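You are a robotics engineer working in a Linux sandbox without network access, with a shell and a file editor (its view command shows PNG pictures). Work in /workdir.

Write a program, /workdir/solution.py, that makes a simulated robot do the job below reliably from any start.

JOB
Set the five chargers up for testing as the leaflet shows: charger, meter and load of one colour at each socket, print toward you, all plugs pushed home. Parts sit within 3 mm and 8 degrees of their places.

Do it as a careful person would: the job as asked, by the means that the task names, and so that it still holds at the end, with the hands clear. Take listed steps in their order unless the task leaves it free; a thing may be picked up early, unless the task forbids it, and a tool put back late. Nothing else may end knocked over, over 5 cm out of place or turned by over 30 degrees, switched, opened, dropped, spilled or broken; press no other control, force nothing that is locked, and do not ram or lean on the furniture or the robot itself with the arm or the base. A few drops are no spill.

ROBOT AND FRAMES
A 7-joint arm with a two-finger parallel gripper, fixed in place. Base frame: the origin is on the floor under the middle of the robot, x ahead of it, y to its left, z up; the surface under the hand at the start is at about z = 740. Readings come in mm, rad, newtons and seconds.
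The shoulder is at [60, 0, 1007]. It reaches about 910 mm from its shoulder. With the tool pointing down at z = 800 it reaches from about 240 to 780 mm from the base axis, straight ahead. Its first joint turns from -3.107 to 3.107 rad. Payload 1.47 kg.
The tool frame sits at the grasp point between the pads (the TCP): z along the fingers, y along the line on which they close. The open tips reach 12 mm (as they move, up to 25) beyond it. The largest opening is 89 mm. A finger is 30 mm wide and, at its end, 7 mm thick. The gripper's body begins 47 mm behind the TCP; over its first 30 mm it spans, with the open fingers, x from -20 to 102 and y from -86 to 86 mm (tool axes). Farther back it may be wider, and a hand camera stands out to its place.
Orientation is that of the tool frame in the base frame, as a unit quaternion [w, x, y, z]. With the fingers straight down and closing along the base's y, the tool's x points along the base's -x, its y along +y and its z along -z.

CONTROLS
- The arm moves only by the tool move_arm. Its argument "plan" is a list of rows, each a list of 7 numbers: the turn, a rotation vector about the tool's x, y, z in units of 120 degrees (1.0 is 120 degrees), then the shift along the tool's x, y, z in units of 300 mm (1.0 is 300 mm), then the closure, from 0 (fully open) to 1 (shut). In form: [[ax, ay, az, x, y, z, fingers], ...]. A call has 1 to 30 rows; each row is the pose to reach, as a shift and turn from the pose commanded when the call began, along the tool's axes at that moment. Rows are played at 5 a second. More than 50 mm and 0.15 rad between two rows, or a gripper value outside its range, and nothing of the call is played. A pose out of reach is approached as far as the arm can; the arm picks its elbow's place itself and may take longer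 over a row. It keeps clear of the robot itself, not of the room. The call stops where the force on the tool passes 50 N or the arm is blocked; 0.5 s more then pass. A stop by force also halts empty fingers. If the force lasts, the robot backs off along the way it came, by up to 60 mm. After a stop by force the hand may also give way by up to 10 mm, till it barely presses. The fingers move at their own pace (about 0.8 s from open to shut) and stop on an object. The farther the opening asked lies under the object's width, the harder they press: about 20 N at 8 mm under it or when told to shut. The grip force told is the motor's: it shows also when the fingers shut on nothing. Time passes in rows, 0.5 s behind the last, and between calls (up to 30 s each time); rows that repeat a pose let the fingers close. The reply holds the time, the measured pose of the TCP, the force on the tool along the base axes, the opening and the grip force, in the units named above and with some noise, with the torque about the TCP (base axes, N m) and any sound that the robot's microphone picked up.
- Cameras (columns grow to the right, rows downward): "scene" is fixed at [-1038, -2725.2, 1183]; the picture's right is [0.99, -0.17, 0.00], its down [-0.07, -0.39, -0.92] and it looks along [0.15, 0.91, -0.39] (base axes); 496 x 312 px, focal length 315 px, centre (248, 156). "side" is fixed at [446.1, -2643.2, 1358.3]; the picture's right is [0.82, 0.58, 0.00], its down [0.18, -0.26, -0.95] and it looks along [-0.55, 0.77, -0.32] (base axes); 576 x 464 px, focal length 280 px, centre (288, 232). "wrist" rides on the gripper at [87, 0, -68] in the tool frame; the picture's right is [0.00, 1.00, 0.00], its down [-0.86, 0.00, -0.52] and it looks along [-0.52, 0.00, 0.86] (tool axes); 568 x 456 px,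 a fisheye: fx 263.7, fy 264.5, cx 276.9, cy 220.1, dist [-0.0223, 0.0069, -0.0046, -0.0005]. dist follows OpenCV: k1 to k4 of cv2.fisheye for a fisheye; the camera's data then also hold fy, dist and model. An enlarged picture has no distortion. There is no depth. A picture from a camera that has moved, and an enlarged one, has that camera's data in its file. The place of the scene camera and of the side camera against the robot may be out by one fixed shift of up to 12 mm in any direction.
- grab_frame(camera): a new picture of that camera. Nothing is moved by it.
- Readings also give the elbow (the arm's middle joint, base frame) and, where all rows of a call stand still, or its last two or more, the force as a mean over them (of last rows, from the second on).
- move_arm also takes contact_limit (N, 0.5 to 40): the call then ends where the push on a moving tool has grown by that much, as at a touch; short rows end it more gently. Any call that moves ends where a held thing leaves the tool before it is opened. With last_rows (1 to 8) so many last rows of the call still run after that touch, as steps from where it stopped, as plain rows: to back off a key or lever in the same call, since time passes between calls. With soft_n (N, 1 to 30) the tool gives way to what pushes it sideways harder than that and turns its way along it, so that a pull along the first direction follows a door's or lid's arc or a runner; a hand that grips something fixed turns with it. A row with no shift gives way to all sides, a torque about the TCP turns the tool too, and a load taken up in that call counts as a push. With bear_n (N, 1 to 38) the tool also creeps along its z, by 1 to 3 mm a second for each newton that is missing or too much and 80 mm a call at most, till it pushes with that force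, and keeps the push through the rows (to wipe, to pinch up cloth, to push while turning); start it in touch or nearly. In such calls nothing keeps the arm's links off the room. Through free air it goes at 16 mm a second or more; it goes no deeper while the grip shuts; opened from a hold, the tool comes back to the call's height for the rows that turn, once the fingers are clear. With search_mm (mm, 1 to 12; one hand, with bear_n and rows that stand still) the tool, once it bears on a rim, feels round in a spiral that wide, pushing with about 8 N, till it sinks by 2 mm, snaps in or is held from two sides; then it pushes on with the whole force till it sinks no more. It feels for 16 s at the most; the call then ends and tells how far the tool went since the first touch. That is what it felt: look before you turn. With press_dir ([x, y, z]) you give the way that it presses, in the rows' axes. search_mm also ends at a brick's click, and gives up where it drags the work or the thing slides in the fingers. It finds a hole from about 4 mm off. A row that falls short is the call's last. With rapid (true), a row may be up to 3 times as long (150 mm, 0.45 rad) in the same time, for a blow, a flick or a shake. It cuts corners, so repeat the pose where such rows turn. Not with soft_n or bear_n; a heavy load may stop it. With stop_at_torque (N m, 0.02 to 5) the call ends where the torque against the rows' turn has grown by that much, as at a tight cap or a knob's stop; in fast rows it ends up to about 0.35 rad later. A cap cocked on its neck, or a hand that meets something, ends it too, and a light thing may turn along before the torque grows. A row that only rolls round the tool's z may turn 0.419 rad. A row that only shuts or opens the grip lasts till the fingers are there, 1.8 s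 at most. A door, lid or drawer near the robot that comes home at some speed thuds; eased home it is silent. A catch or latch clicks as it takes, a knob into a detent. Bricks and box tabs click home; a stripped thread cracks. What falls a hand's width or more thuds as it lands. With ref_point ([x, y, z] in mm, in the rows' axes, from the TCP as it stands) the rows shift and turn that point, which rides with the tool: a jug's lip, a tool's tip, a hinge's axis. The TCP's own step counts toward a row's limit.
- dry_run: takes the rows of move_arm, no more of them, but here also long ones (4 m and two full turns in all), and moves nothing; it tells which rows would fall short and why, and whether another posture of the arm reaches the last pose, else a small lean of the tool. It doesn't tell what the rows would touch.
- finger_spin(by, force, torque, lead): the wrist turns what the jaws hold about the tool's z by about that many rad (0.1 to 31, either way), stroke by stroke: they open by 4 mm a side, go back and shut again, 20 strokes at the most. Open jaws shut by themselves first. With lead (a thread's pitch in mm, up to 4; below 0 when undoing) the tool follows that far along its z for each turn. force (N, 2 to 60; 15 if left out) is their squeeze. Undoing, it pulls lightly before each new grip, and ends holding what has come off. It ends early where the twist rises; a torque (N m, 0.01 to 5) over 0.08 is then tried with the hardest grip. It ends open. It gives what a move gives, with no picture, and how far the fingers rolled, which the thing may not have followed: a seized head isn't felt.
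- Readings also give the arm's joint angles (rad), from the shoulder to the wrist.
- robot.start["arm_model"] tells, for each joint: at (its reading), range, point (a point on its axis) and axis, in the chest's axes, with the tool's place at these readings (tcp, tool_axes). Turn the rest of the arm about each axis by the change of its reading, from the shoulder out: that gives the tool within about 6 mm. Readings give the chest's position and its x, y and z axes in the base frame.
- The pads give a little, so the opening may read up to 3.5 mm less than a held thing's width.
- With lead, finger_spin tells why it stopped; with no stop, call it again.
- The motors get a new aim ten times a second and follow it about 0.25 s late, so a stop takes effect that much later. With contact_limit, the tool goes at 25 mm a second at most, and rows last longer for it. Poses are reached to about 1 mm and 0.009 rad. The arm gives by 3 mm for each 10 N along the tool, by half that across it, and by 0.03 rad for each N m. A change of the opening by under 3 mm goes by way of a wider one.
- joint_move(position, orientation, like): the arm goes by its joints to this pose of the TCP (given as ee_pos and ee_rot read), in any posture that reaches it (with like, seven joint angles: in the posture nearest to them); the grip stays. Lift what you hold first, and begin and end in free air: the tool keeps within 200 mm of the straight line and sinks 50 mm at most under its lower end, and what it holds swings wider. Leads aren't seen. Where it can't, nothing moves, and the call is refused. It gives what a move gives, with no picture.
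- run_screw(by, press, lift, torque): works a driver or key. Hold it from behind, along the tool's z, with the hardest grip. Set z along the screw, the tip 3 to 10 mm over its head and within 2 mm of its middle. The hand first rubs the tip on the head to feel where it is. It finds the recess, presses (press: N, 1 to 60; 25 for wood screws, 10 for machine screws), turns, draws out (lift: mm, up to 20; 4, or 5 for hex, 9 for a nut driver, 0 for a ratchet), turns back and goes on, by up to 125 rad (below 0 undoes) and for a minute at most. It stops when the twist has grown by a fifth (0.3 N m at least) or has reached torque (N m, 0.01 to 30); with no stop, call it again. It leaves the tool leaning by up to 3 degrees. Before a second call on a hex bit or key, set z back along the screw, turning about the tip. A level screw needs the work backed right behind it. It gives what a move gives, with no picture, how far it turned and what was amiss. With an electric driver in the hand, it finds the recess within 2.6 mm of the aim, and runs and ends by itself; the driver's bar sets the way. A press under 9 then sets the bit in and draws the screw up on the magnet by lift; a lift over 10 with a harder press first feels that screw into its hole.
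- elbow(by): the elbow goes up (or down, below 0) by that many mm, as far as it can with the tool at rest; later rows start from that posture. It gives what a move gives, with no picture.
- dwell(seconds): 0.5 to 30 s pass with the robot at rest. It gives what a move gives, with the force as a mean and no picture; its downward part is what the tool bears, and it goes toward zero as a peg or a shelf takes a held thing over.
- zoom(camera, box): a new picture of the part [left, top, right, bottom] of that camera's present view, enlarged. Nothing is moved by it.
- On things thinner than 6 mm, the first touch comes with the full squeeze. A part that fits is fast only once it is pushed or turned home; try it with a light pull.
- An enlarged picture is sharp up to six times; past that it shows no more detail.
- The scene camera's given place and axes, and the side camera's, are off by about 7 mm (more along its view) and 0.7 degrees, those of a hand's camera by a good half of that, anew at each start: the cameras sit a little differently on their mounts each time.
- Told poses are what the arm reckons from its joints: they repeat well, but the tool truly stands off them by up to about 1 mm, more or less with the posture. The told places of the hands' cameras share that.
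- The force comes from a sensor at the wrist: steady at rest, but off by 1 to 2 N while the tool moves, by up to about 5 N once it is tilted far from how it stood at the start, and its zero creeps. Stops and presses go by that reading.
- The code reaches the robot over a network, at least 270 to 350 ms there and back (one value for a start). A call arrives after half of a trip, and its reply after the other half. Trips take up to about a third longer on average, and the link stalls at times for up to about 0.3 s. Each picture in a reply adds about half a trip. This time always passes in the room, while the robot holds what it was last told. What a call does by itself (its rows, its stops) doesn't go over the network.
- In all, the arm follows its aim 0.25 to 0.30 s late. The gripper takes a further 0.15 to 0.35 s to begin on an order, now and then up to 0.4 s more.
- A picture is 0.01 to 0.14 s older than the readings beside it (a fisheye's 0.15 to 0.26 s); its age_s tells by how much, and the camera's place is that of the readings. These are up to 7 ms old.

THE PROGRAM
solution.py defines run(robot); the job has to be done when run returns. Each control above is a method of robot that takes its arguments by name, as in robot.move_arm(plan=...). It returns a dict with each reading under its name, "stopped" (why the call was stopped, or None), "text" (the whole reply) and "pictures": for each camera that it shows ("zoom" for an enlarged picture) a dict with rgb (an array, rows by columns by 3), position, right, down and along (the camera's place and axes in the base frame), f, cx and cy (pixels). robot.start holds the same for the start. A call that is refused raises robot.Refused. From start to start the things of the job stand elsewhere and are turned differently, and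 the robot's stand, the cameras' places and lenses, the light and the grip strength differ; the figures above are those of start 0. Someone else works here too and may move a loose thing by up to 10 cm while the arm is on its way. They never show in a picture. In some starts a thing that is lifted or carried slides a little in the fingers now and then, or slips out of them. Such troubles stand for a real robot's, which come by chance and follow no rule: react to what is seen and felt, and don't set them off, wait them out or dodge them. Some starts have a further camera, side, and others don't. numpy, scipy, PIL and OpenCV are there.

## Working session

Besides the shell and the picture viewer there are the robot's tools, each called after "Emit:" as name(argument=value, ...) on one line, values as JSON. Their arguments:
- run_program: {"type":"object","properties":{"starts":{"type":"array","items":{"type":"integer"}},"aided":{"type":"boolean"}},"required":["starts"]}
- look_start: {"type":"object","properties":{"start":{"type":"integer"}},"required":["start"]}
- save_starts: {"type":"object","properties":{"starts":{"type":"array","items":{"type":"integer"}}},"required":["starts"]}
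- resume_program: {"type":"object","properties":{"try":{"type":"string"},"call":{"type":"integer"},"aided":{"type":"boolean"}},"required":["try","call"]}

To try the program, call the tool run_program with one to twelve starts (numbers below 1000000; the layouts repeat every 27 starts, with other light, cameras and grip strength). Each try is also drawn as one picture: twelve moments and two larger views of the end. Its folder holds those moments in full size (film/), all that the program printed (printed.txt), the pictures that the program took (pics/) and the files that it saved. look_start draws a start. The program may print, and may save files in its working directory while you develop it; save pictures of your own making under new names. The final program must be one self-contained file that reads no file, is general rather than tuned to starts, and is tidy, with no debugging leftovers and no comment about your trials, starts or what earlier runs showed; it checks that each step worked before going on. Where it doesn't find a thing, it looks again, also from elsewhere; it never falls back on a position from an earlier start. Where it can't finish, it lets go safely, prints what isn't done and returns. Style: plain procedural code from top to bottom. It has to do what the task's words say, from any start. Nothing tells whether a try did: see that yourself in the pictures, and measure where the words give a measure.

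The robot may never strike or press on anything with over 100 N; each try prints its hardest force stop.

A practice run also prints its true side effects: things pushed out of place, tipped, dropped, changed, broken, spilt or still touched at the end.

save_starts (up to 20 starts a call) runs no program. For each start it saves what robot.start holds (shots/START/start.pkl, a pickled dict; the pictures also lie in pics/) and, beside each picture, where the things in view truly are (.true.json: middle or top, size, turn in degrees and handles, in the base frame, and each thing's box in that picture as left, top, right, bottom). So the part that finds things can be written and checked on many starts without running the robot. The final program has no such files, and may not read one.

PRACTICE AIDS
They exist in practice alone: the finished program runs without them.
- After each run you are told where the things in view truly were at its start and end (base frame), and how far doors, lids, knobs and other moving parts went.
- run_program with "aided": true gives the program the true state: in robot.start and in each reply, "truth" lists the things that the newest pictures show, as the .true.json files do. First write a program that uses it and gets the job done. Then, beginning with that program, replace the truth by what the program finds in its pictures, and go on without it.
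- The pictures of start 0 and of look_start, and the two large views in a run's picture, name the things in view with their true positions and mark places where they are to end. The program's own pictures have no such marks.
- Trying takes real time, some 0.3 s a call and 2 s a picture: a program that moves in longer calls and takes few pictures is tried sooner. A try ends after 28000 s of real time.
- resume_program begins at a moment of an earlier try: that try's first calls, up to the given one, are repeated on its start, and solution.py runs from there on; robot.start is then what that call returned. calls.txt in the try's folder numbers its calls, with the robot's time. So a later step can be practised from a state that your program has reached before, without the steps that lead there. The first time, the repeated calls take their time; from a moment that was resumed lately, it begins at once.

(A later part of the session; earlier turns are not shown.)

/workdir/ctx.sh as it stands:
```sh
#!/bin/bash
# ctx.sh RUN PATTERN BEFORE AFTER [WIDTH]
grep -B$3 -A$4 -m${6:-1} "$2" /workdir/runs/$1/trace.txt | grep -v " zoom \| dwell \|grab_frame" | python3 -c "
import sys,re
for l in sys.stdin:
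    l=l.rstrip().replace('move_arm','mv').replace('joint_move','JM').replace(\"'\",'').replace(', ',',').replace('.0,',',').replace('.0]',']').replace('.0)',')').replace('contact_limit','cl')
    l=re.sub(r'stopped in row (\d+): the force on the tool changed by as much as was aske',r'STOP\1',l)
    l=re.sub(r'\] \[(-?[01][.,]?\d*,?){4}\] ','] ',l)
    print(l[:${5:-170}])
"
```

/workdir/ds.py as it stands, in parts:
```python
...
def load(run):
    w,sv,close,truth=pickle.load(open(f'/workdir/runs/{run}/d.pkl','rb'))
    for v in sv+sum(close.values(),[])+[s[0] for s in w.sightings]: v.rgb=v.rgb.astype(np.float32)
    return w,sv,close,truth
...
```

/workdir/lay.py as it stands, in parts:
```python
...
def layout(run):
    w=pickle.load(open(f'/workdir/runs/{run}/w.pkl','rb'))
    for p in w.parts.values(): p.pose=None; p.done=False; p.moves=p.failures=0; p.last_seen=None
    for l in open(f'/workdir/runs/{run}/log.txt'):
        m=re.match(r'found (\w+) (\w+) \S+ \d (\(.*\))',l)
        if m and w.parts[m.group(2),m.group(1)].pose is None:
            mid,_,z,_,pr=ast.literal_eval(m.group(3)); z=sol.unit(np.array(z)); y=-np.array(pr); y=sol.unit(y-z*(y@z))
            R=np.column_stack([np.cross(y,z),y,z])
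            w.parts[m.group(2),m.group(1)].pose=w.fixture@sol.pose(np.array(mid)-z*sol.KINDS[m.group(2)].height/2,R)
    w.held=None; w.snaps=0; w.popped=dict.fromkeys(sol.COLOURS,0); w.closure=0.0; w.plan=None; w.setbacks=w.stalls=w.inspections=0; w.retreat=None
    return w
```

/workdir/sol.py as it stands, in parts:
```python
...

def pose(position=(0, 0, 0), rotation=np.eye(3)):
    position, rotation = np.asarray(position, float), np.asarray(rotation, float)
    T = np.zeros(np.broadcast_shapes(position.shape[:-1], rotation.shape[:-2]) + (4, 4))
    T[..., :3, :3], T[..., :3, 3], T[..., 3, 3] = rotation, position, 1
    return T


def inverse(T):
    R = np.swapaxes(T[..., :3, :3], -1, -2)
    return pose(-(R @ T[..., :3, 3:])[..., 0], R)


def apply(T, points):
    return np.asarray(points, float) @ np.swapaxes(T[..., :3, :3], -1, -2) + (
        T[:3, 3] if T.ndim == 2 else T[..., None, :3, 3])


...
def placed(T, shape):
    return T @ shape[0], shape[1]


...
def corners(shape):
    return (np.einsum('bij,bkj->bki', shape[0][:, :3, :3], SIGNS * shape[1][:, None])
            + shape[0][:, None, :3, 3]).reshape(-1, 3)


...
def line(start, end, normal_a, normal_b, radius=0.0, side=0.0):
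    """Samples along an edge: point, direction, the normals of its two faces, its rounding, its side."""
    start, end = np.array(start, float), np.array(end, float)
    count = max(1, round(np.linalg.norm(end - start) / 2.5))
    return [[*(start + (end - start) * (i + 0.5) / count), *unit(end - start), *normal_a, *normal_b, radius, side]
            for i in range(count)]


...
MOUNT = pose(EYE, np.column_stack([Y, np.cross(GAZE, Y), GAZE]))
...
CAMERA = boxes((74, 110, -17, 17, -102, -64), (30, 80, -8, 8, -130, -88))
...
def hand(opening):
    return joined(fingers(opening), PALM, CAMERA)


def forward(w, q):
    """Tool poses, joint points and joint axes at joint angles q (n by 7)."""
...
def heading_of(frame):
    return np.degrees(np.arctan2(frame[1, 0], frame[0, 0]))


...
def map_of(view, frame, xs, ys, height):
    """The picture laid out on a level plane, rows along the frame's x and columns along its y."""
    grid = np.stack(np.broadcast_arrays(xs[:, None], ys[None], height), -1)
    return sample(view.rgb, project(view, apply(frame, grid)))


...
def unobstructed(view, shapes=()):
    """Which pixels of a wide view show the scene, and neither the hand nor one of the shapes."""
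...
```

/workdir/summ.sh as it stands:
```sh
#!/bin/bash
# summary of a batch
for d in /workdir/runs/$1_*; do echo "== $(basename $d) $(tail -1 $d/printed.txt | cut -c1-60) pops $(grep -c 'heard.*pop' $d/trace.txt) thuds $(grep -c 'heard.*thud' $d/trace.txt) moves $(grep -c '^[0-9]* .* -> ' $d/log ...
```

```bash
cd /workdir; ./summ.sh 031; cat runs/031_start94/log.txt | cut -c1-200; cut -c1-220 runs/031_start94/trace.txt | grep -v "dwell\|zoom" | head -50
```

```text
== 031_start90 real 2667 cpu 112 MB 341 pops 0 thuds 0 moves 18 searches 1 refused 9
PRINT All five stacks are set up.
== 031_start91 real 2314 cpu 97 MB 342 pops 0 thuds 0 moves 22 searches 0 refused 2
PRINT Setback: a move was stopped: the arm was blocked; the commanded pose is now the measured one.
PRINT Setback: a move was stopped: the arm was blocked (hand on something outside); the commanded pose is now the measured one.
PRINT Setback: a move was stopped: the arm was blocked (hand on something outside); the commanded pose is now the measured one.
PRINT All five stacks are set up.
== 031_start92 real 2197 cpu 99 MB 349 pops 0 thuds 0 moves 18 searches 0 refused 2
PRINT All five stacks are set up.
== 031_start94 real 2902 cpu 2235 MB 253 pops 0 thuds 0 moves 0 searches 0 refused 1
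nothing at [-64. 361.  60.] None
nothing at [-197.  367.   23.] None
nothing at [-228.  177.   14.] None
nothing at [-62. 375.  22.] None
stalled []
stalled []
stalled []
stalled []
PRINT Not done: red charger, green charger, blue charger, yellow charger, white charger, red meter, green meter, blue meter, yello
== 031_start95 real 2498 cpu 105 MB 550 pops 0 thuds 0 moves 17 searches 0 refused 2
nothing at [-46. 141.  48.] (np.float64(0.01111432723646913), 'white', 'load')
nothing at [-45. 169.  23.] (np.float64(0.34376493651270573), 'white', 'load')
nothing at [  4. 120.  66.] None
nothing at [  96. -390.   10.] None
PRINT All five stacks are set up.
== 031_start97 real 2408 cpu 155 MB 343 pops 0 thuds 0 moves 19 searches 0 refused 2
nothing at [-44.  60.  38.] None
PRINT All five stacks are set up.
== 031_start98 real 2512 cpu 202 MB 341 pops 0 thuds 0 moves 19 searches 0 refused 0
PRINT All five stacks are set up.
== 031_start99 real 2677 cpu 239 MB 341 pops 0 thuds 0 moves 22 searches 0 refused 0
PRINT All five stacks are set up.
calibration 0.08 10 [-4.7  2.3  4.3] 740.2029429102388
refused [-0.88 -0.48  0.19  2.23  0.84  1.53 -1.31] [-1.05 -0.88  0.67  2.85  1.39  1.26 -1.33]
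led [-0.76 -0.74  0.45  2.86  1.28  1.03 -1.28] (np.float64(0.8395143020609344), np.float64(0.32915115148229956))
leaflet 0.53 [144.  92.   0.] 0.0
nothing at [-64. 361.  60.] None
nothing at [-197.  367.   23.] None
nothing at [-228.  177.   14.] None
nothing at [-62. 375.  22.] None
stalled []
stalled []
stalled []
stalled []
PRINT Not done: red charger, green charger, blue charger, yellow charger, white charger, red meter, green meter, blue meter, yellow meter, white meter, red load, green load, blue load, yellow load, wh
1 2.3 joint_move {'like': [2.27, -0.59, -1.71, 1.43, -0.48, 1.87, -2.75]} [522.8, 58.4, 1067.6] [-0.142, -0.062, 0.988, -0.006] [2.267, -0.63, -1.677, 1.419, -0.508, 1.89, -2.721] [-0.5, 0.4, 0.1] 88.9  
3 None grab_frame {'camera': 'wrist'} None None  None None  
4 6.0 joint_move {'like': [1.73, -0.53, -1.44, 1.76, -0.42, 1.73, -2.75]} [470.9, -12.0, 1039.0] [-0.141, 0.008, 0.99, 0.003] [1.735, -0.543, -1.433, 1.765, -0.428, 1.735, -2.74] [0.0, 0.0, 0.3] 88.9  
6 None grab_frame {'camera': 'wrist'} None None  None None  
7 9.7 joint_move {'like': [1.7, -0.56, -1.54, 2.08, -0.54, 1.3, -2.71]} [487.1, -11.1, 922.1] [-0.081, 0.007, 0.997, 0.001] [1.705, -0.576, -1.539, 2.077, -0.559, 1.314, -2.702] [0.0, 0.0, 0.1] 88.9  
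10 13.7 joint_move {'like': [0.9, -0.83, -0.68, 2.68, -0.62, 0.99, -2.75]} [391.1, 51.9, 957.2] [0.122, -0.12, 0.985, 0.016] [0.906, -0.843, -0.686, 2.679, -0.627, 0.997, -2.738] [-0.1, -0.1, 0.2] 88.9  
13 18.9 joint_move {'like': [0.06, -0.32, -0.12, 2.79, 1.42, 0.36, -0.63]} [450.9, -5.2, 878.5] [-0.277, 0.874, -0.337, 0.214] [0.052, -0.318, -0.124, 2.787, 1.412, 0.36, -0.628] [0.5, 0.4, 0.0] 88.9  
16 22.6 joint_move {'like': [0.0, -0.31, -0.08, 2.77, 0.93, 0.29, -1.25]} [461.1, -29.8, 886.5] [-0.069, 0.949, 0.153, 0.268] [0.021, -0.309, -0.103, 2.766, 0.908, 0.288, -1.236] [0.0, 0.2, -0.1] 88.9  
19 26.5 joint_move {'like': [-0.08, -0.08, -0.11, 2.4, 0.41, 0.72, -0.48]} [496.3, -36.8, 891.4] [-0.123, 0.989, 0.0, 0.085] [-0.159, -0.073, -0.026, 2.4, 0.414, 0.733, -0.485] [-0.4, 0.5, 0.0] 88.9  
22 29.9 joint_move {'like': [-0.07, -0.15, 0.04, 2.13, 0.13, 0.99, -0.6]} [530.4, 7.1, 1007.0] [-0.026, 0.964, 0.249, 0.093] [-0.086, -0.143, 0.056, 2.129, 0.131, 0.995, -0.6] [0.0, 0.1, 0.5] 88.9  
25 33.5 joint_move {'like': [-0.09, -0.57, 0.01, 2.7, 0.33, 0.54, -0.67]} [460.7, -14.0, 987.2] [-0.018, 0.951, 0.166, 0.261] [-0.075, -0.576, -0.007, 2.698, 0.314, 0.536, -0.66] [0.1, 0.2, -0.1] 88.9  
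28 37.4 joint_move {'like': [0.03, -0.15, 0.13, 2.23, -0.19, 1.07, -1.48]} [480.9, 29.9, 962.7] [0.072, 0.647, 0.757, -0.061] [0.035, -0.154, 0.12, 2.231, -0.195, 1.07, -1.478] [0.0, -0.2, 0.0] 88.9  
31 41.7 joint_move {'like': [0.63, -0.4, -0.86, 2.61, -0.56, 0.63, -2.67]} [450.0, -87.8, 893.3] [0.12, 0.138, 0.983, -0.018] [0.618, -0.405, -0.855, 2.611, -0.557, 0.623, -2.667] [0.0, 0.3, 0.0] 88.9  
34 45.7 joint_move {'like': [-0.08, 0.16, -0.19, 2.02, 0.4, 1.25, -2.55]} [502.1, -39.0, 910.6] [-0.164, 0.485, 0.847, 0.141] [-0.098, 0.162, -0.175, 2.016, 0.403, 1.255, -2.557] [-0.2, -0.2, 0.3] 88.9  
# calibration 0.08 10 [-4.7  2.3  4.3] 740.2029429102388
37 50.4 joint_move {'like': [0.81, 0.16, -0.06, 1.85, 0.14, 1.18, -1.94]} [410.4, 368.5, 965.3] [-0.058, 0.247, 0.967, 0.013] [0.764, 0.159, -0.002, 1.847, 0.122, 1.176, -1.929] [-0.1, 0.3, 0.0] 88.9  
39 None grab_frame {'camera': 'wrist'} None None  None None  
40 54.3 joint_move {'like': [-0.13, 0.85, 0.73, 1.16, 0.1, 1.77, -2.75]} [522.5, 268.4, 943.3] [-0.332, -0.063, 0.923, 0.184] [-0.134, 0.848, 0.735, 1.168, 0.096, 1.763, -2.744] [0.3, -0.7, 0.1] 88.9  
42 None grab_frame {'camera': 'wrist'} None None  None None  
43 57.8 joint_move {'like': [0.33, 0.28, 0.28, 1.73, -0.26, 1.66, -2.63]} [441.5, 184.9, 954.6] [-0.171, -0.074, 0.96, -0.21] [0.319, 0.284, 0.288, 1.724, -0.26, 1.667, -2.632] [0.0, -0.2, 0.2] 88.9  
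45 None grab_frame {'camera': 'wrist'} None None  None None  
46 61.1 joint_move {'like': [0.42, 0.05, 0.17, 1.77, -0.16, 1.62, -2.63]} [428.7, 199.4, 1030.4] [-0.088, -0.046, 0.985, -0.143] [0.295, 0.051, 0.3, 1.777, -0.164, 1.621, -2.62] [-0.7, -0.1, 0.1] 88.9  
47 62.3 joint_move {'like': [0.54, -0.01, 0.02, 1.82, -0.11, 1.59, -2.63]} [423.8, 196.3, 1039.7] [-0.082, -0.032, 0.99, -0.114] [0.276, -0.007, 0.284, 1.812, -0.11, 1.595, -2.634] [-0.3, -0.3, 0.1] 88.9  
48 64.1 joint_move {'like': [-0.2, -0.25, 0.13, 2.02, 0.37, 1.57, -1.98]} [423.6, 63.9, 1066.4] [-0.172, 0.586, 0.786, 0.094] [-0.166, -0.253, 0.098, 2.03, 0.368, 1.564, -1.974] [0.3, 0.0, 0.4] 88.9  
49 65.9 joint_move {'like': [-0.94, -0.49, 0.24, 2.23, 0.86, 1.55, -1.33]} [425.0, -64.0, 1111.2] [-0.248, 0.902, 0.225, 0.274] [-0.881, -0.482, 0.188, 2.234, 0.838, 1.529, -1.307] [0.2, -0.1, 0.2] 88.9  
   REFUSED joint_move {'like': [-1.05, -0.88, 0.67, 2.85, 1.39, 1.26, -1.33]} it found no way there; nothing moved
# refused [-0.88 -0.48  0.19  2.23  0.84  1.53 -1.31] [-1.05 -0.88  0.67  2.85  1.39  1.26 -1.33]
50 68.2 move_arm {'rows': 6, 'to': [1.1, -12.6, 27.1, 0.0]} [429.4, -38.1, 1096.2] [-0.256, 0.898, 0.215, 0.287]  [0.6, 0.1, 0.1] 88.9  
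51 70.2 move_arm {'rows': 6, 'to': [-4.9, -9.3, 26.5, 0.0]} [431.7, -16.8, 1078.0] [-0.262, 0.898, 0.204, 0.289]  [0.3, 0.2, 0.5] 88.9  
52 72.2 move_arm {'rows': 6, 'to': [-10.4, -5.7, 25.8, 0.0]} [431.0, 0.5, 1054.7] [-0.263, 0.899, 0.183, 0.299]  [0.5, 0.0, 0.1] 88.9  
53 74.2 move_arm {'rows': 6, 'to': [-14.3, -1.5, 22.8, 0.0]} [430.2, 13.2, 1030.7] [-0.264, 0.903, 0.162, 0.299]  [0.5, 0.1, 0.2] 88.9  
54 76.3 move_arm {'rows': 6, 'to': [-20.5, 3.8, 19.5, 0.0]} [425.0, 18.2, 1003.7] [-0.257, 0.908, 0.134, 0.303]  [0.8, -0.2, 0.2] 88.9  
55 78.3 move_arm {'rows': 6, 'to': [-24.0, 8.4, 17.1, 0.0]} [417.5, 18.1, 974.4] [-0.242, 0.915, 0.105, 0.307]  [0.2, -0.1, 0.4] 88.9  
56 80.4 move_arm {'rows': 6, 'to': [-26.9, 13.5, 13.1, 0.0]} [407.4, 12.4, 943.0] [-0.232, 0.922, 0.068, 0.302]  [0.3, 0.0, 0.5] 88.9  
# led [-0.76 -0.74  0.45  2.86  1.28  1.03 -1.28] (np.float64(0.8395143020609344), np.float64(0.32915115148229956))
58 None grab_frame {'camera': 'wrist'} None None  None None  
# leaflet 0.53 [144.  92.   0.] 0.0
# nothing at [-64. 361.  60.] None
# nothing at [-197.  367.   23.] None
# nothing at [-228.  177.   14.] None
# nothing at [-62. 375.  22.] None
59 113.7 move_arm {'rows': 4, 'to': [0.0, 0.0, 0.0, 0.0]} [407.5, 12.4, 943.2] [-0.232, 0.922, 0.068, 0.302]  [0.5, 0.0, 0.5] 88.9  
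60 145.3 move_arm {'rows': 4, 'to': [0.0, 0.0, 0.0, 0.0]} [407.5, 12.4, 943.2] [-0.232, 0.922, 0.068, 0.302]  [0.9, 0.1, 0.5] 88.9  
61 177.0 move_arm {'rows': 4, 'to': [0.0, 0.0, 0.0, 0.0]} [407.5, 12.4, 943.2] [-0.232, 0.922, 0.068, 0.302]  [0.7, 0.0, 0.1] 88.9  
# stalled []
62 208.6 move_arm {'rows': 4, 'to': [0.0, 0.0, 0.0, 0.0]} [407.5, 12.4, 943.2] [-0.232, 0.922, 0.068, 0.302]  [0.6, -0.1, 0.2] 88.9  
63 240.3 move_arm {'rows': 4, 'to': [0.0, 0.0, 0.0, 0.0]} [407.5, 12.4, 943.2] [-0.232, 0.922, 0.068, 0.302]  [0.6, 0.1, 0.3] 88.9  
64 271.9 move_arm {'rows': 4, 'to': [0.0, 0.0, 0.0, 0.0]} [407.5, 12.4, 943.2] [-0.232, 0.922, 0.068, 0.302]  [0.2, 0.6, 0.2] 88.9  
# stalled []
65 303.5 move_arm {'rows': 4, 'to': [0.0, 0.0, 0.0, 0.0]} [407.5, 12.4, 943.2] [-0.232, 0.922, 0.068, 0.302]  [0.1, -0.1, -0.2] 88.9  
```

```bash
cd /workdir && ./ctx.sh 031_start91 "PRINT Setback" 14 16 260 1
```

```text
356 653.7 mv {rows: 4,to: [0,0,0,0.44]} [426.6,353.9,829.2]  [-0.1,-0.5,0.1] 50.0
357 657.3 mv {cl: 5,rows: 6,to: [-0,-0,-60,0.44]} [427.1,354.6,889.2]  [0.1,-0.4,0.2] 50.0
358 659.7 mv {rows: 4,to: [0,0,0,1]} [427,354.5,889.1]  [-0.1,-0.4,0] 0.0
359 660.9 JM {like: [0.77,0.18,-0.01,1.96,0,1,-0.02]} [427.1,354.1,920.7] [0.745,0.176,0.023,1.962,0,1.002,-0.021] 0.0
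360 663.8 mv {cl: 5,rows: 5,to: [8.1,-0,39.6,1]} [432.6,360.2,881.2]  [-0.1,-0.3,0.4] 0.0
361 668.6 mv {cl: 4,rows: 30,to: [-9.9,-0.1,27.3,1]} [429.4,356.7,866]  [-0.4,-0.3,0.8] 0.0 stopped in row 20: the force on the tool changed by as much as was ask
#   pressed 4.0 0 [2.2 1.9 5.5] [-0.4 -0.3  0.8]
362 671.2 mv {bear_n: 18.4,soft_n: 2.316227766016838,rows: 9,to: [0,0,0,1]} [430,357.1,860.6]  [-1.7,-1.1,15.1] 0.0  heard: snap
#   pressed 18.0 1 [2.7 2.3 0.1] [-1.7 -1.1 15.1]
363 673.8 mv {bear_n: 1.9,soft_n: 2.316227766016838,rows: 9,to: [0,0,0,1]} [428.4,355,860.7]  [0.6,1.4,2.7] 0.0
364 677.5 mv {cl: 5,rows: 7,to: [-0.6,-0.4,-60,1]} [427.9,354.4,920]  [-0.2,-0.4,-0.1] 0.0
# 678 yellow charger -> holder cost 3.1 24.0 38.0 [50,40]
365 681.8 mv {rows: 4,to: [0,0,0,0.57]} [427.8,354.4,919.9]  [-0.1,-0.3,-0.1] 38.0
366 685.8 JM {like: [1.82,0.8,0.39,1.36,-0.87,1.73,2.52]} [-41.9,530,861.6] [1.799,0.778,0.354,1.377,-0.834,1.705,2.445] [0.2,0.2,0.6] 38.0 the arm was blocked; the commanded pose is now the measured one
# PRINT Setback: a move was stopped: the arm was blocked; the commanded pose is now the measured one.
367 687.6 mv {rows: 5,to: [22.5,1.3,-19.8,0.57]} [-42.1,529.5,891.6]  [0.4,0.2,0.4] 38.0
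# 688 yellow charger -> holder cost 3.2 24.0 38.0 [60,30]
368 691.3 mv {rows: 4,to: [0,0,0,0.57]} [-42,529.5,891.5]  [0.3,0.1,0.3] 38.0
369 693.3 JM {like: [1.78,0.97,0.65,1.14,-1.14,2.08,2.52]} [-29.8,521.5,896.5] [1.772,0.7,0.38,1.424,-0.843,1.747,2.431] [0,0.3,0.4] 38.0 the arm was blocked (hand on something outside); the commanded pose is
# PRINT Setback: a move was stopped: the arm was blocked (hand on something outside); the commanded pose is now the measured one.
370 695.0 mv {rows: 4,to: [22.9,1,-19.3,0.57]} [-29.6,521.1,926.5]  [0.3,0.2,0.2] 38.0
# 695 yellow charger -> holder cost 3.2 24.0 38.0 [50,40]
371 698.5 mv {rows: 4,to: [0,0,0,0.57]} [-29.6,521.1,926.4]  [0.1,0.1,0.5] 38.0
372 700.7 JM {like: [1.82,0.8,0.39,1.36,-0.87,1.73,2.52]} [-36.8,520.4,890] [1.787,0.698,0.374,1.442,-0.841,1.724,2.482] [0,0.4,0.7] 38.0 the arm was blocked (hand on something outside); the commanded pose is
# PRINT Setback: a move was stopped: the arm was blocked (hand on something outside); the commanded pose is now the measured one.
373 702.6 mv {rows: 5,to: [22.8,-0.1,-19.5,0.57]} [-37,520.1,920.1]  [0.2,0.1,0.5] 38.0
# 703 yellow charger -> holder cost 3.5 24.0 38.0 [30,60]
374 706.2 mv {rows: 4,to: [0,0,0,0.57]} [-36.9,520.1,920]  [0.1,0.1,0.7] 38.0
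375 711.0 JM {like: [1.9,0.22,0.03,1.76,-0.31,1.33,-0.79]} [-49.9,487.4,969.3] [1.782,0.215,0.159,1.77,-0.335,1.335,-0.771] 38.0
376 712.4 JM {like: [1.88,0.56,0.05,1.71,-0.52,1.19,-0.79]} [-34.4,524.1,825.3] [1.852,0.562,0.091,1.709,-0.539,1.197,-0.775] 38.0
```

```bash
cd /workdir && ls runs/031_start91 runs/031_start91/film; ls runs/031_start91/pics | head -5; ls shots/10 shots/10/pics 2>/dev/null; cat mont.py | head -30
```

```text
runs/031_start91:
calls.txt
film
film.png
log.txt
pics
printed.txt
solution.py
trace.txt
w.pkl

runs/031_start91/film:
00_0s.png
01_47s.png
02_99s.png
03_143s.png
04_232s.png
05_362s.png
06_561s.png
07_734s.png
08_907s.png
09_1060s.png
10_1308s.png
11_1590s.png
000_scene.json
000_scene.png
000_side.json
000_side.png
000_wrist.json
shots/10:
pics
start.pkl

shots/10/pics:
000_scene.json
000_scene.png
000_scene.true.json
000_side.json
000_side.png
000_side.true.json
000_wrist.json
000_wrist.png
000_wrist.true.json
import cv2,numpy as np,sys
def mont(files,out,cols=3,size=568,flip=False):
    ims=[]
    for f in files:
        im=cv2.imread(f) if isinstance(f,str) else f
        if flip: im=im[::-1,::-1]
        s=size/max(im.shape[:2]); im=cv2.resize(im,None,fx=s,fy=s,interpolation=cv2.INTER_AREA if s<1 else cv2.INTER_CUBIC)
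        c=np.zeros((size,size,3),np.uint8); c[:im.shape[0],:im.shape[1]]=im[:size,:size]
        if isinstance(f,str): cv2.putText(c,f.split('/')[-1][:-4],(4,18),0,.55,(0,255,255),1)
        ims.append(c)
    while len(ims)%cols: ims.append(ims[0]*0)
    cv2.imwrite(out,np.vstack([np.hstack(ims[i:i+cols]) for i in range(0,len(ims),cols)]))
if __name__=='__main__':
    mont(sys.argv[4:],sys.argv[1],int(sys.argv[2]),int(sys.argv[3]))
```

View /workdir/runs/031_start91/film.png

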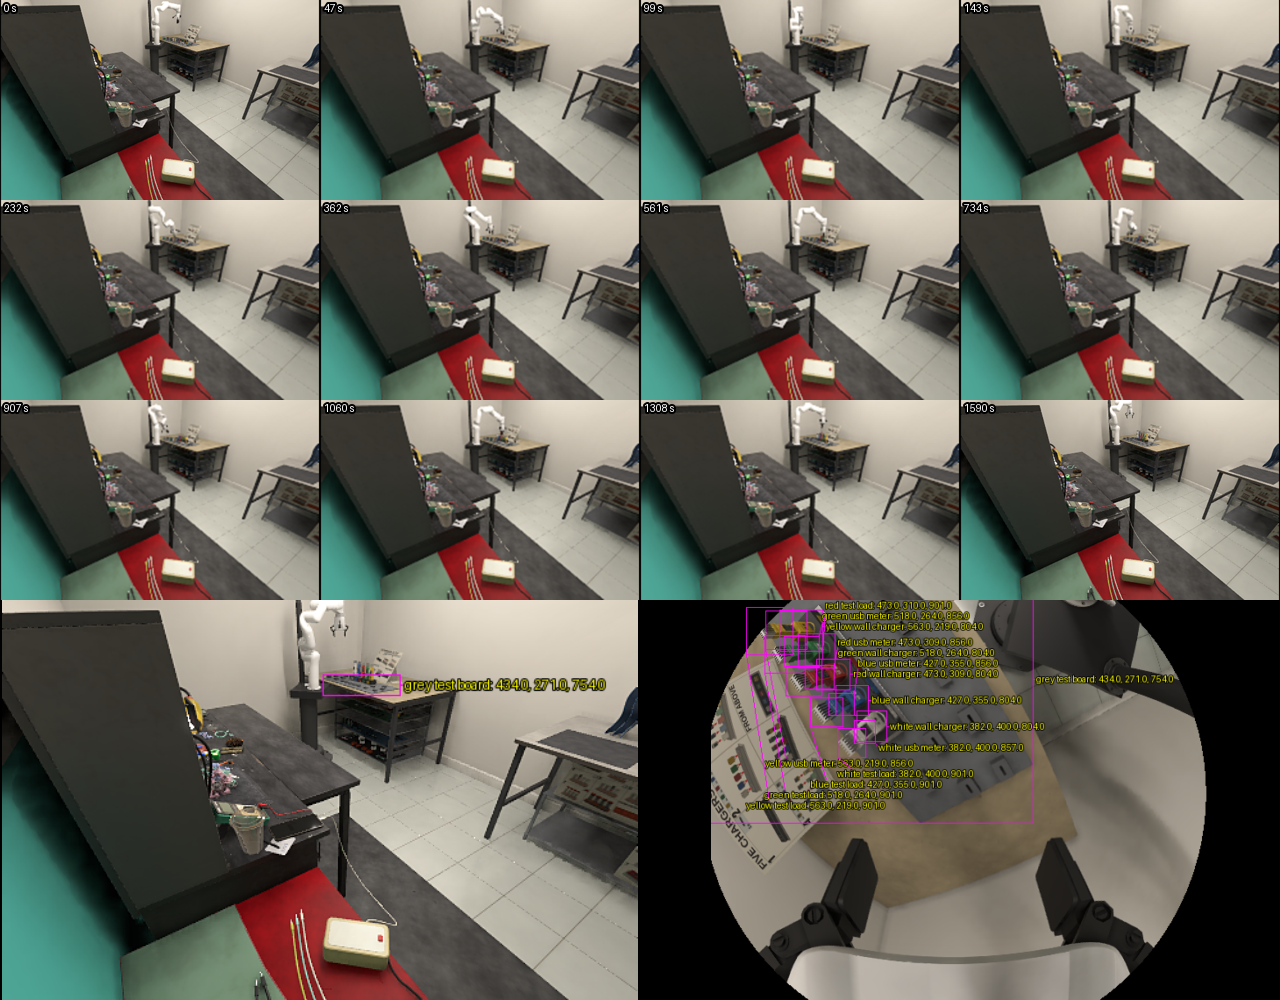

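```bash
cd /workdir && ls runs/031_start91/pics | grep wrist.png; python3 mont.py v/m.png 3 520 $(ls runs/031_start91/pics/*wrist.png | head -6); python3 - <<'E'
import pickle,numpy as np,sol
from sol import *
np.set_printoptions(precision=1,suppress=True,linewidth=200)
w=pickle.load(open('runs/031_start91/w.pkl','rb'))
print(w.fixture)
for q in ([1.799,0.778,0.354,1.377,-0.834,1.705,2.445],[1.772,0.7,0.38,1.424,-0.843,1.747,2.431],[1.787,0.698,0.374,1.442,-0.841,1.724,2.482],[1.852,0.562,0.091,1.709,-0.539,1.197,-0.775]):
    T,pts,ax=forward(w,np.array([q]))
    c=corners(placed(T[0],hand(38)))
    f=apply(inverse(w.fixture),c)
    print('tool',T[0,:3,3],'z',T[0,:3,2]*10,'wrist',pts[0,5],pts[0,6],'hand fixture range',f.min(0),f.max(0),'base',c.min(0),c.max(0))
    print('   cam',apply(inverse(w.fixture),corners(placed(T[0],CAMERA))).max(0),'wrist in fixture',apply(inverse(w.fixture),pts[0,5:]).ravel())
E
```

```text
000_wrist.png
003_wrist.png
007_wrist.png
051_wrist.png
055_wrist.png
059_wrist.png
063_wrist.png
066_wrist.png
070_wrist.png
074_wrist.png
077_wrist.png
[[  0.7  -0.7   0.  472.6]
 [  0.7   0.7   0.  309.5]
 [  0.    0.    1.  739.8]
 [  0.    0.    0.    1. ]]
tool [-40.8 530.  862.1] z [ 7.4 -1.3 -6.6] wrist [-191.7  511.2 1070.9] [-151.5  550.1  961. ] hand fixture range [-381.7  480.6   93.4] [-166.5  750.8  347.1] base [-288.7  470.8  833.2] [  -8.9  622.8 1086.9]
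   cam [-173.8  588.9  272.8] wrist in fixture [-326.4  612.7  331.  -270.5  611.7  221.2]
tool [-29.9 521.3 895.9] z [ 7.5 -1.3 -6.4] wrist [-186.1  501.1 1100.7] [-142.8  541.1  992.4] hand fixture range [-382.8  466.8  127.6] [-165.4  739.1  376.5] base [-281.3  462.   867.4] [   2.1  613.9 1116.4]
   cam [-174.7  576.5  306.5] wrist in fixture [-329.6  601.6  360.9 -270.7  599.2  252.6]
tool [-37.5 519.6 889.6] z [ 7.5 -1.2 -6.5] wrist [-191.9  495.9 1095.4] [-150.3  536.8  986.8] hand fixture range [-392.   471.1  122.1] [-172.2  740.2  369.9] base [-289.   459.4  862. ] [  -5.4  608.6 1109.7]
   cam [-184.6  578.3  299.7] wrist in fixture [-337.4  602.   355.6 -279.   601.4  247. ]
tool [-34.7 524.  825.4] z [ 4.9 -0.7 -8.7] wrist [-116.9  480.7 1066.4] [-108.2  534.   955.5] hand fixture range [-356.8  474.5   56.7] [-161.2  679.3  358.6] base [-220.7  461.9  796.5] [  -5.5  593.1 1098.4]
   cam [-241.9  637.9  183.7] wrist in fixture [-295.2  538.2  326.5 -251.3  569.6  215.7]
```

View /workdir/v/m.png

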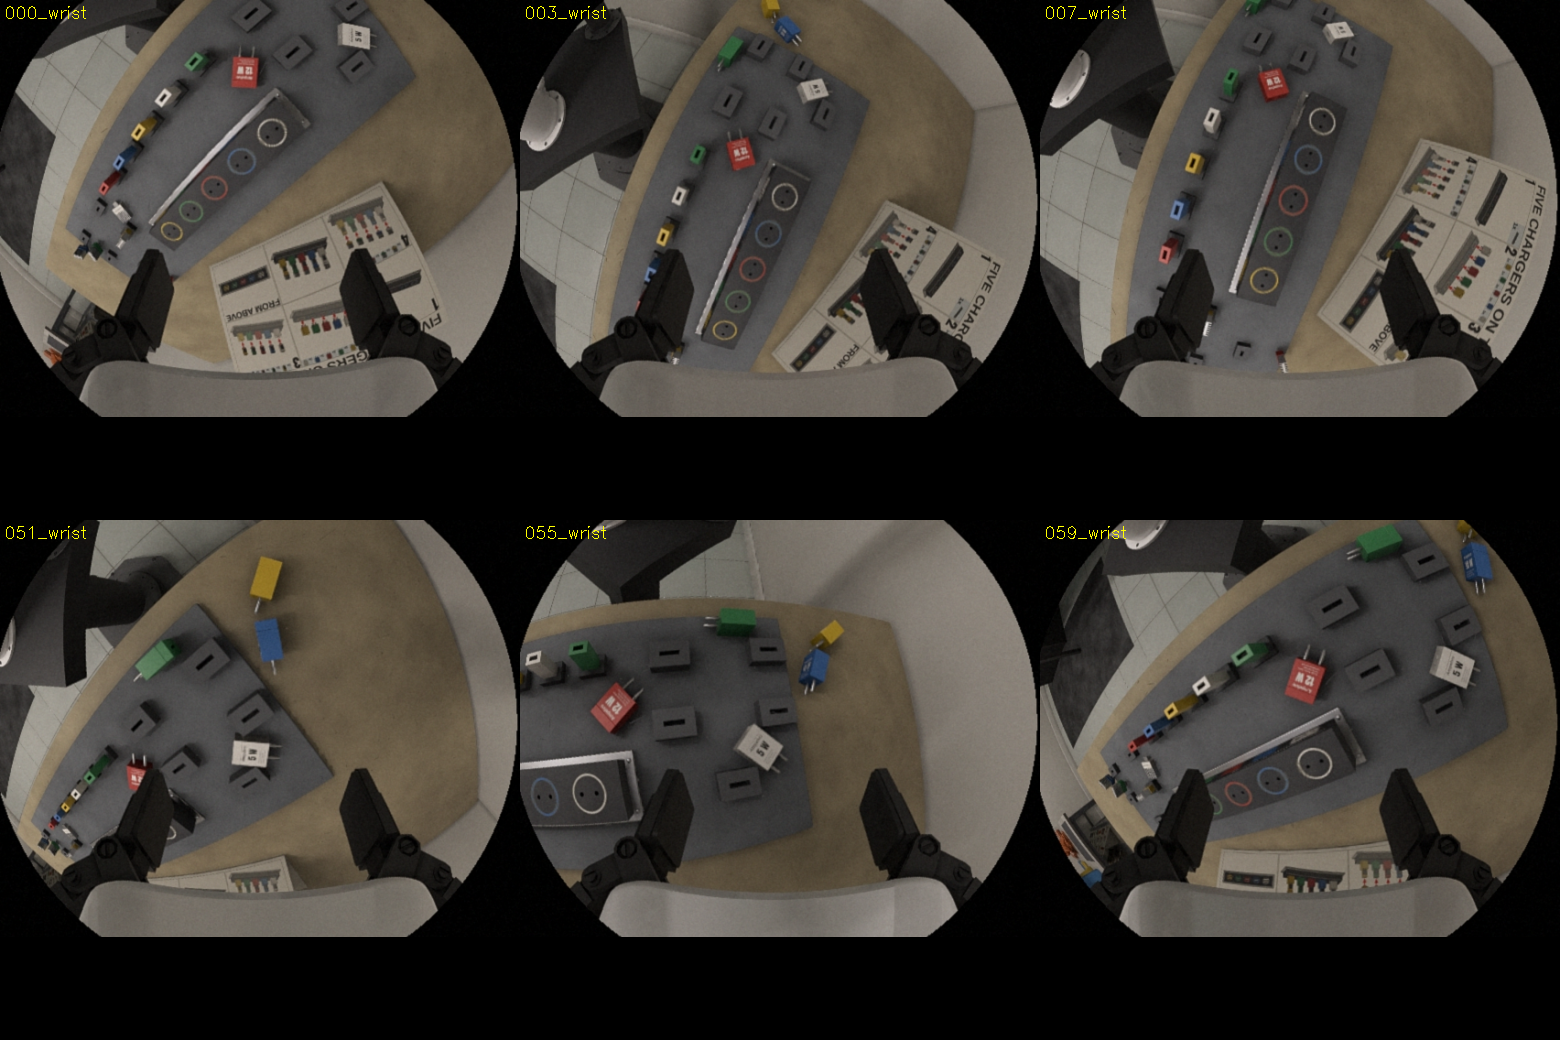

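```bash
cd /workdir && cat runs/031_start91/pics/055_wrist.json | head -c 700; cat > t30.py <<'E'
import pickle,numpy as np,sol,sys,glob,json,cv2
from sol import *
from mont import mont
ims=[]
def wide_views(w,run):
    vs=[]
    for f in sorted(glob.glob(f'runs/{run}/pics/*_wrist.png'))[:12]:
        j=json.load(open(f[:-4]+'.json')); rgb=cv2.imread(f)[...,::-1]
        R=np.column_stack([j['right'],j['down'],j['along']]); U,_,V=np.linalg.svd(R); cam=pose(j['position'],U@V)
        tool=cam@inverse(MOUNT)
        vs.append(SimpleNamespace(rgb=np.ascontiguousarray(rgb).astype(np.float32),tool=tool,camera=tool@w.mount,opening=88.8,dist=j['dist'],f=np.array([j['f'],j.get('fy',j['f'])]),centre=np.array([j['cx'],j['cy']])-.5))
    return vs
if __name__=='__main__':
  for run in sys.argv[1:]:
    w=pickle.load(open(f'runs/{run}/w.pkl','rb'))
    xs,ys=np.arange(600,-500,-4.),np.arange(1000,-1000,-4.)
    acc=[]
    for v in wide_views(w,run)[1:]:
        m=map_of(v,w.fixture,xs,ys,0.); u=SimpleNamespace(**vars(v)); u.rgb=unobstructed(v); ok=map_of(u,w.fixture,xs,ys,0.)>.99
        acc.append(np.where(ok[...,None],m,np.nan))
    im=np.nan_to_num(np.nanmedian(acc,0)).astype(np.uint8)[...,::-1].copy()
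    for y in (-700,-600,600,700): cv2.line(im,(int((1000-y)/4),0),(int((1000-y)/4),275),(0,0,255),1)
    for x in (-300,400): cv2.line(im,(0,int((600-x)/4)),(500,int((600-x)/4)),(0,0,255),1)
    cv2.putText(im,run+' '+str(w.fixture[:2,3].round())+str(round(heading_of(w.fixture))),(4,14),0,.45,(0,255,255),1); ims.append(im)
  while len(ims)%3: ims.append(ims[0]*0)
  cv2.imwrite('v/m.png',np.vstack([np.hstack(ims[i:i+3]) for i in range(0,len(ims),3)]))
E
timeout 500 python3 -W ignore t30.py $(ls runs | grep "^031\|^029" | grep -v start94)
```

```text
{"position": [287.2, 459.7, 1044.3], "right": [-0.5318, 0.7564, 0.3808], "down": [0.7758, 0.6155, -0.1391], "along": [-0.3395, 0.2215, -0.9142], "f": 263.7, "cx": 276.9, "cy": 220.1, "fy": 264.5, "dist": [-0.0223, 0.0069, -0.0046, -0.0005], "model": "fisheye", "age_s": 0.221}
```

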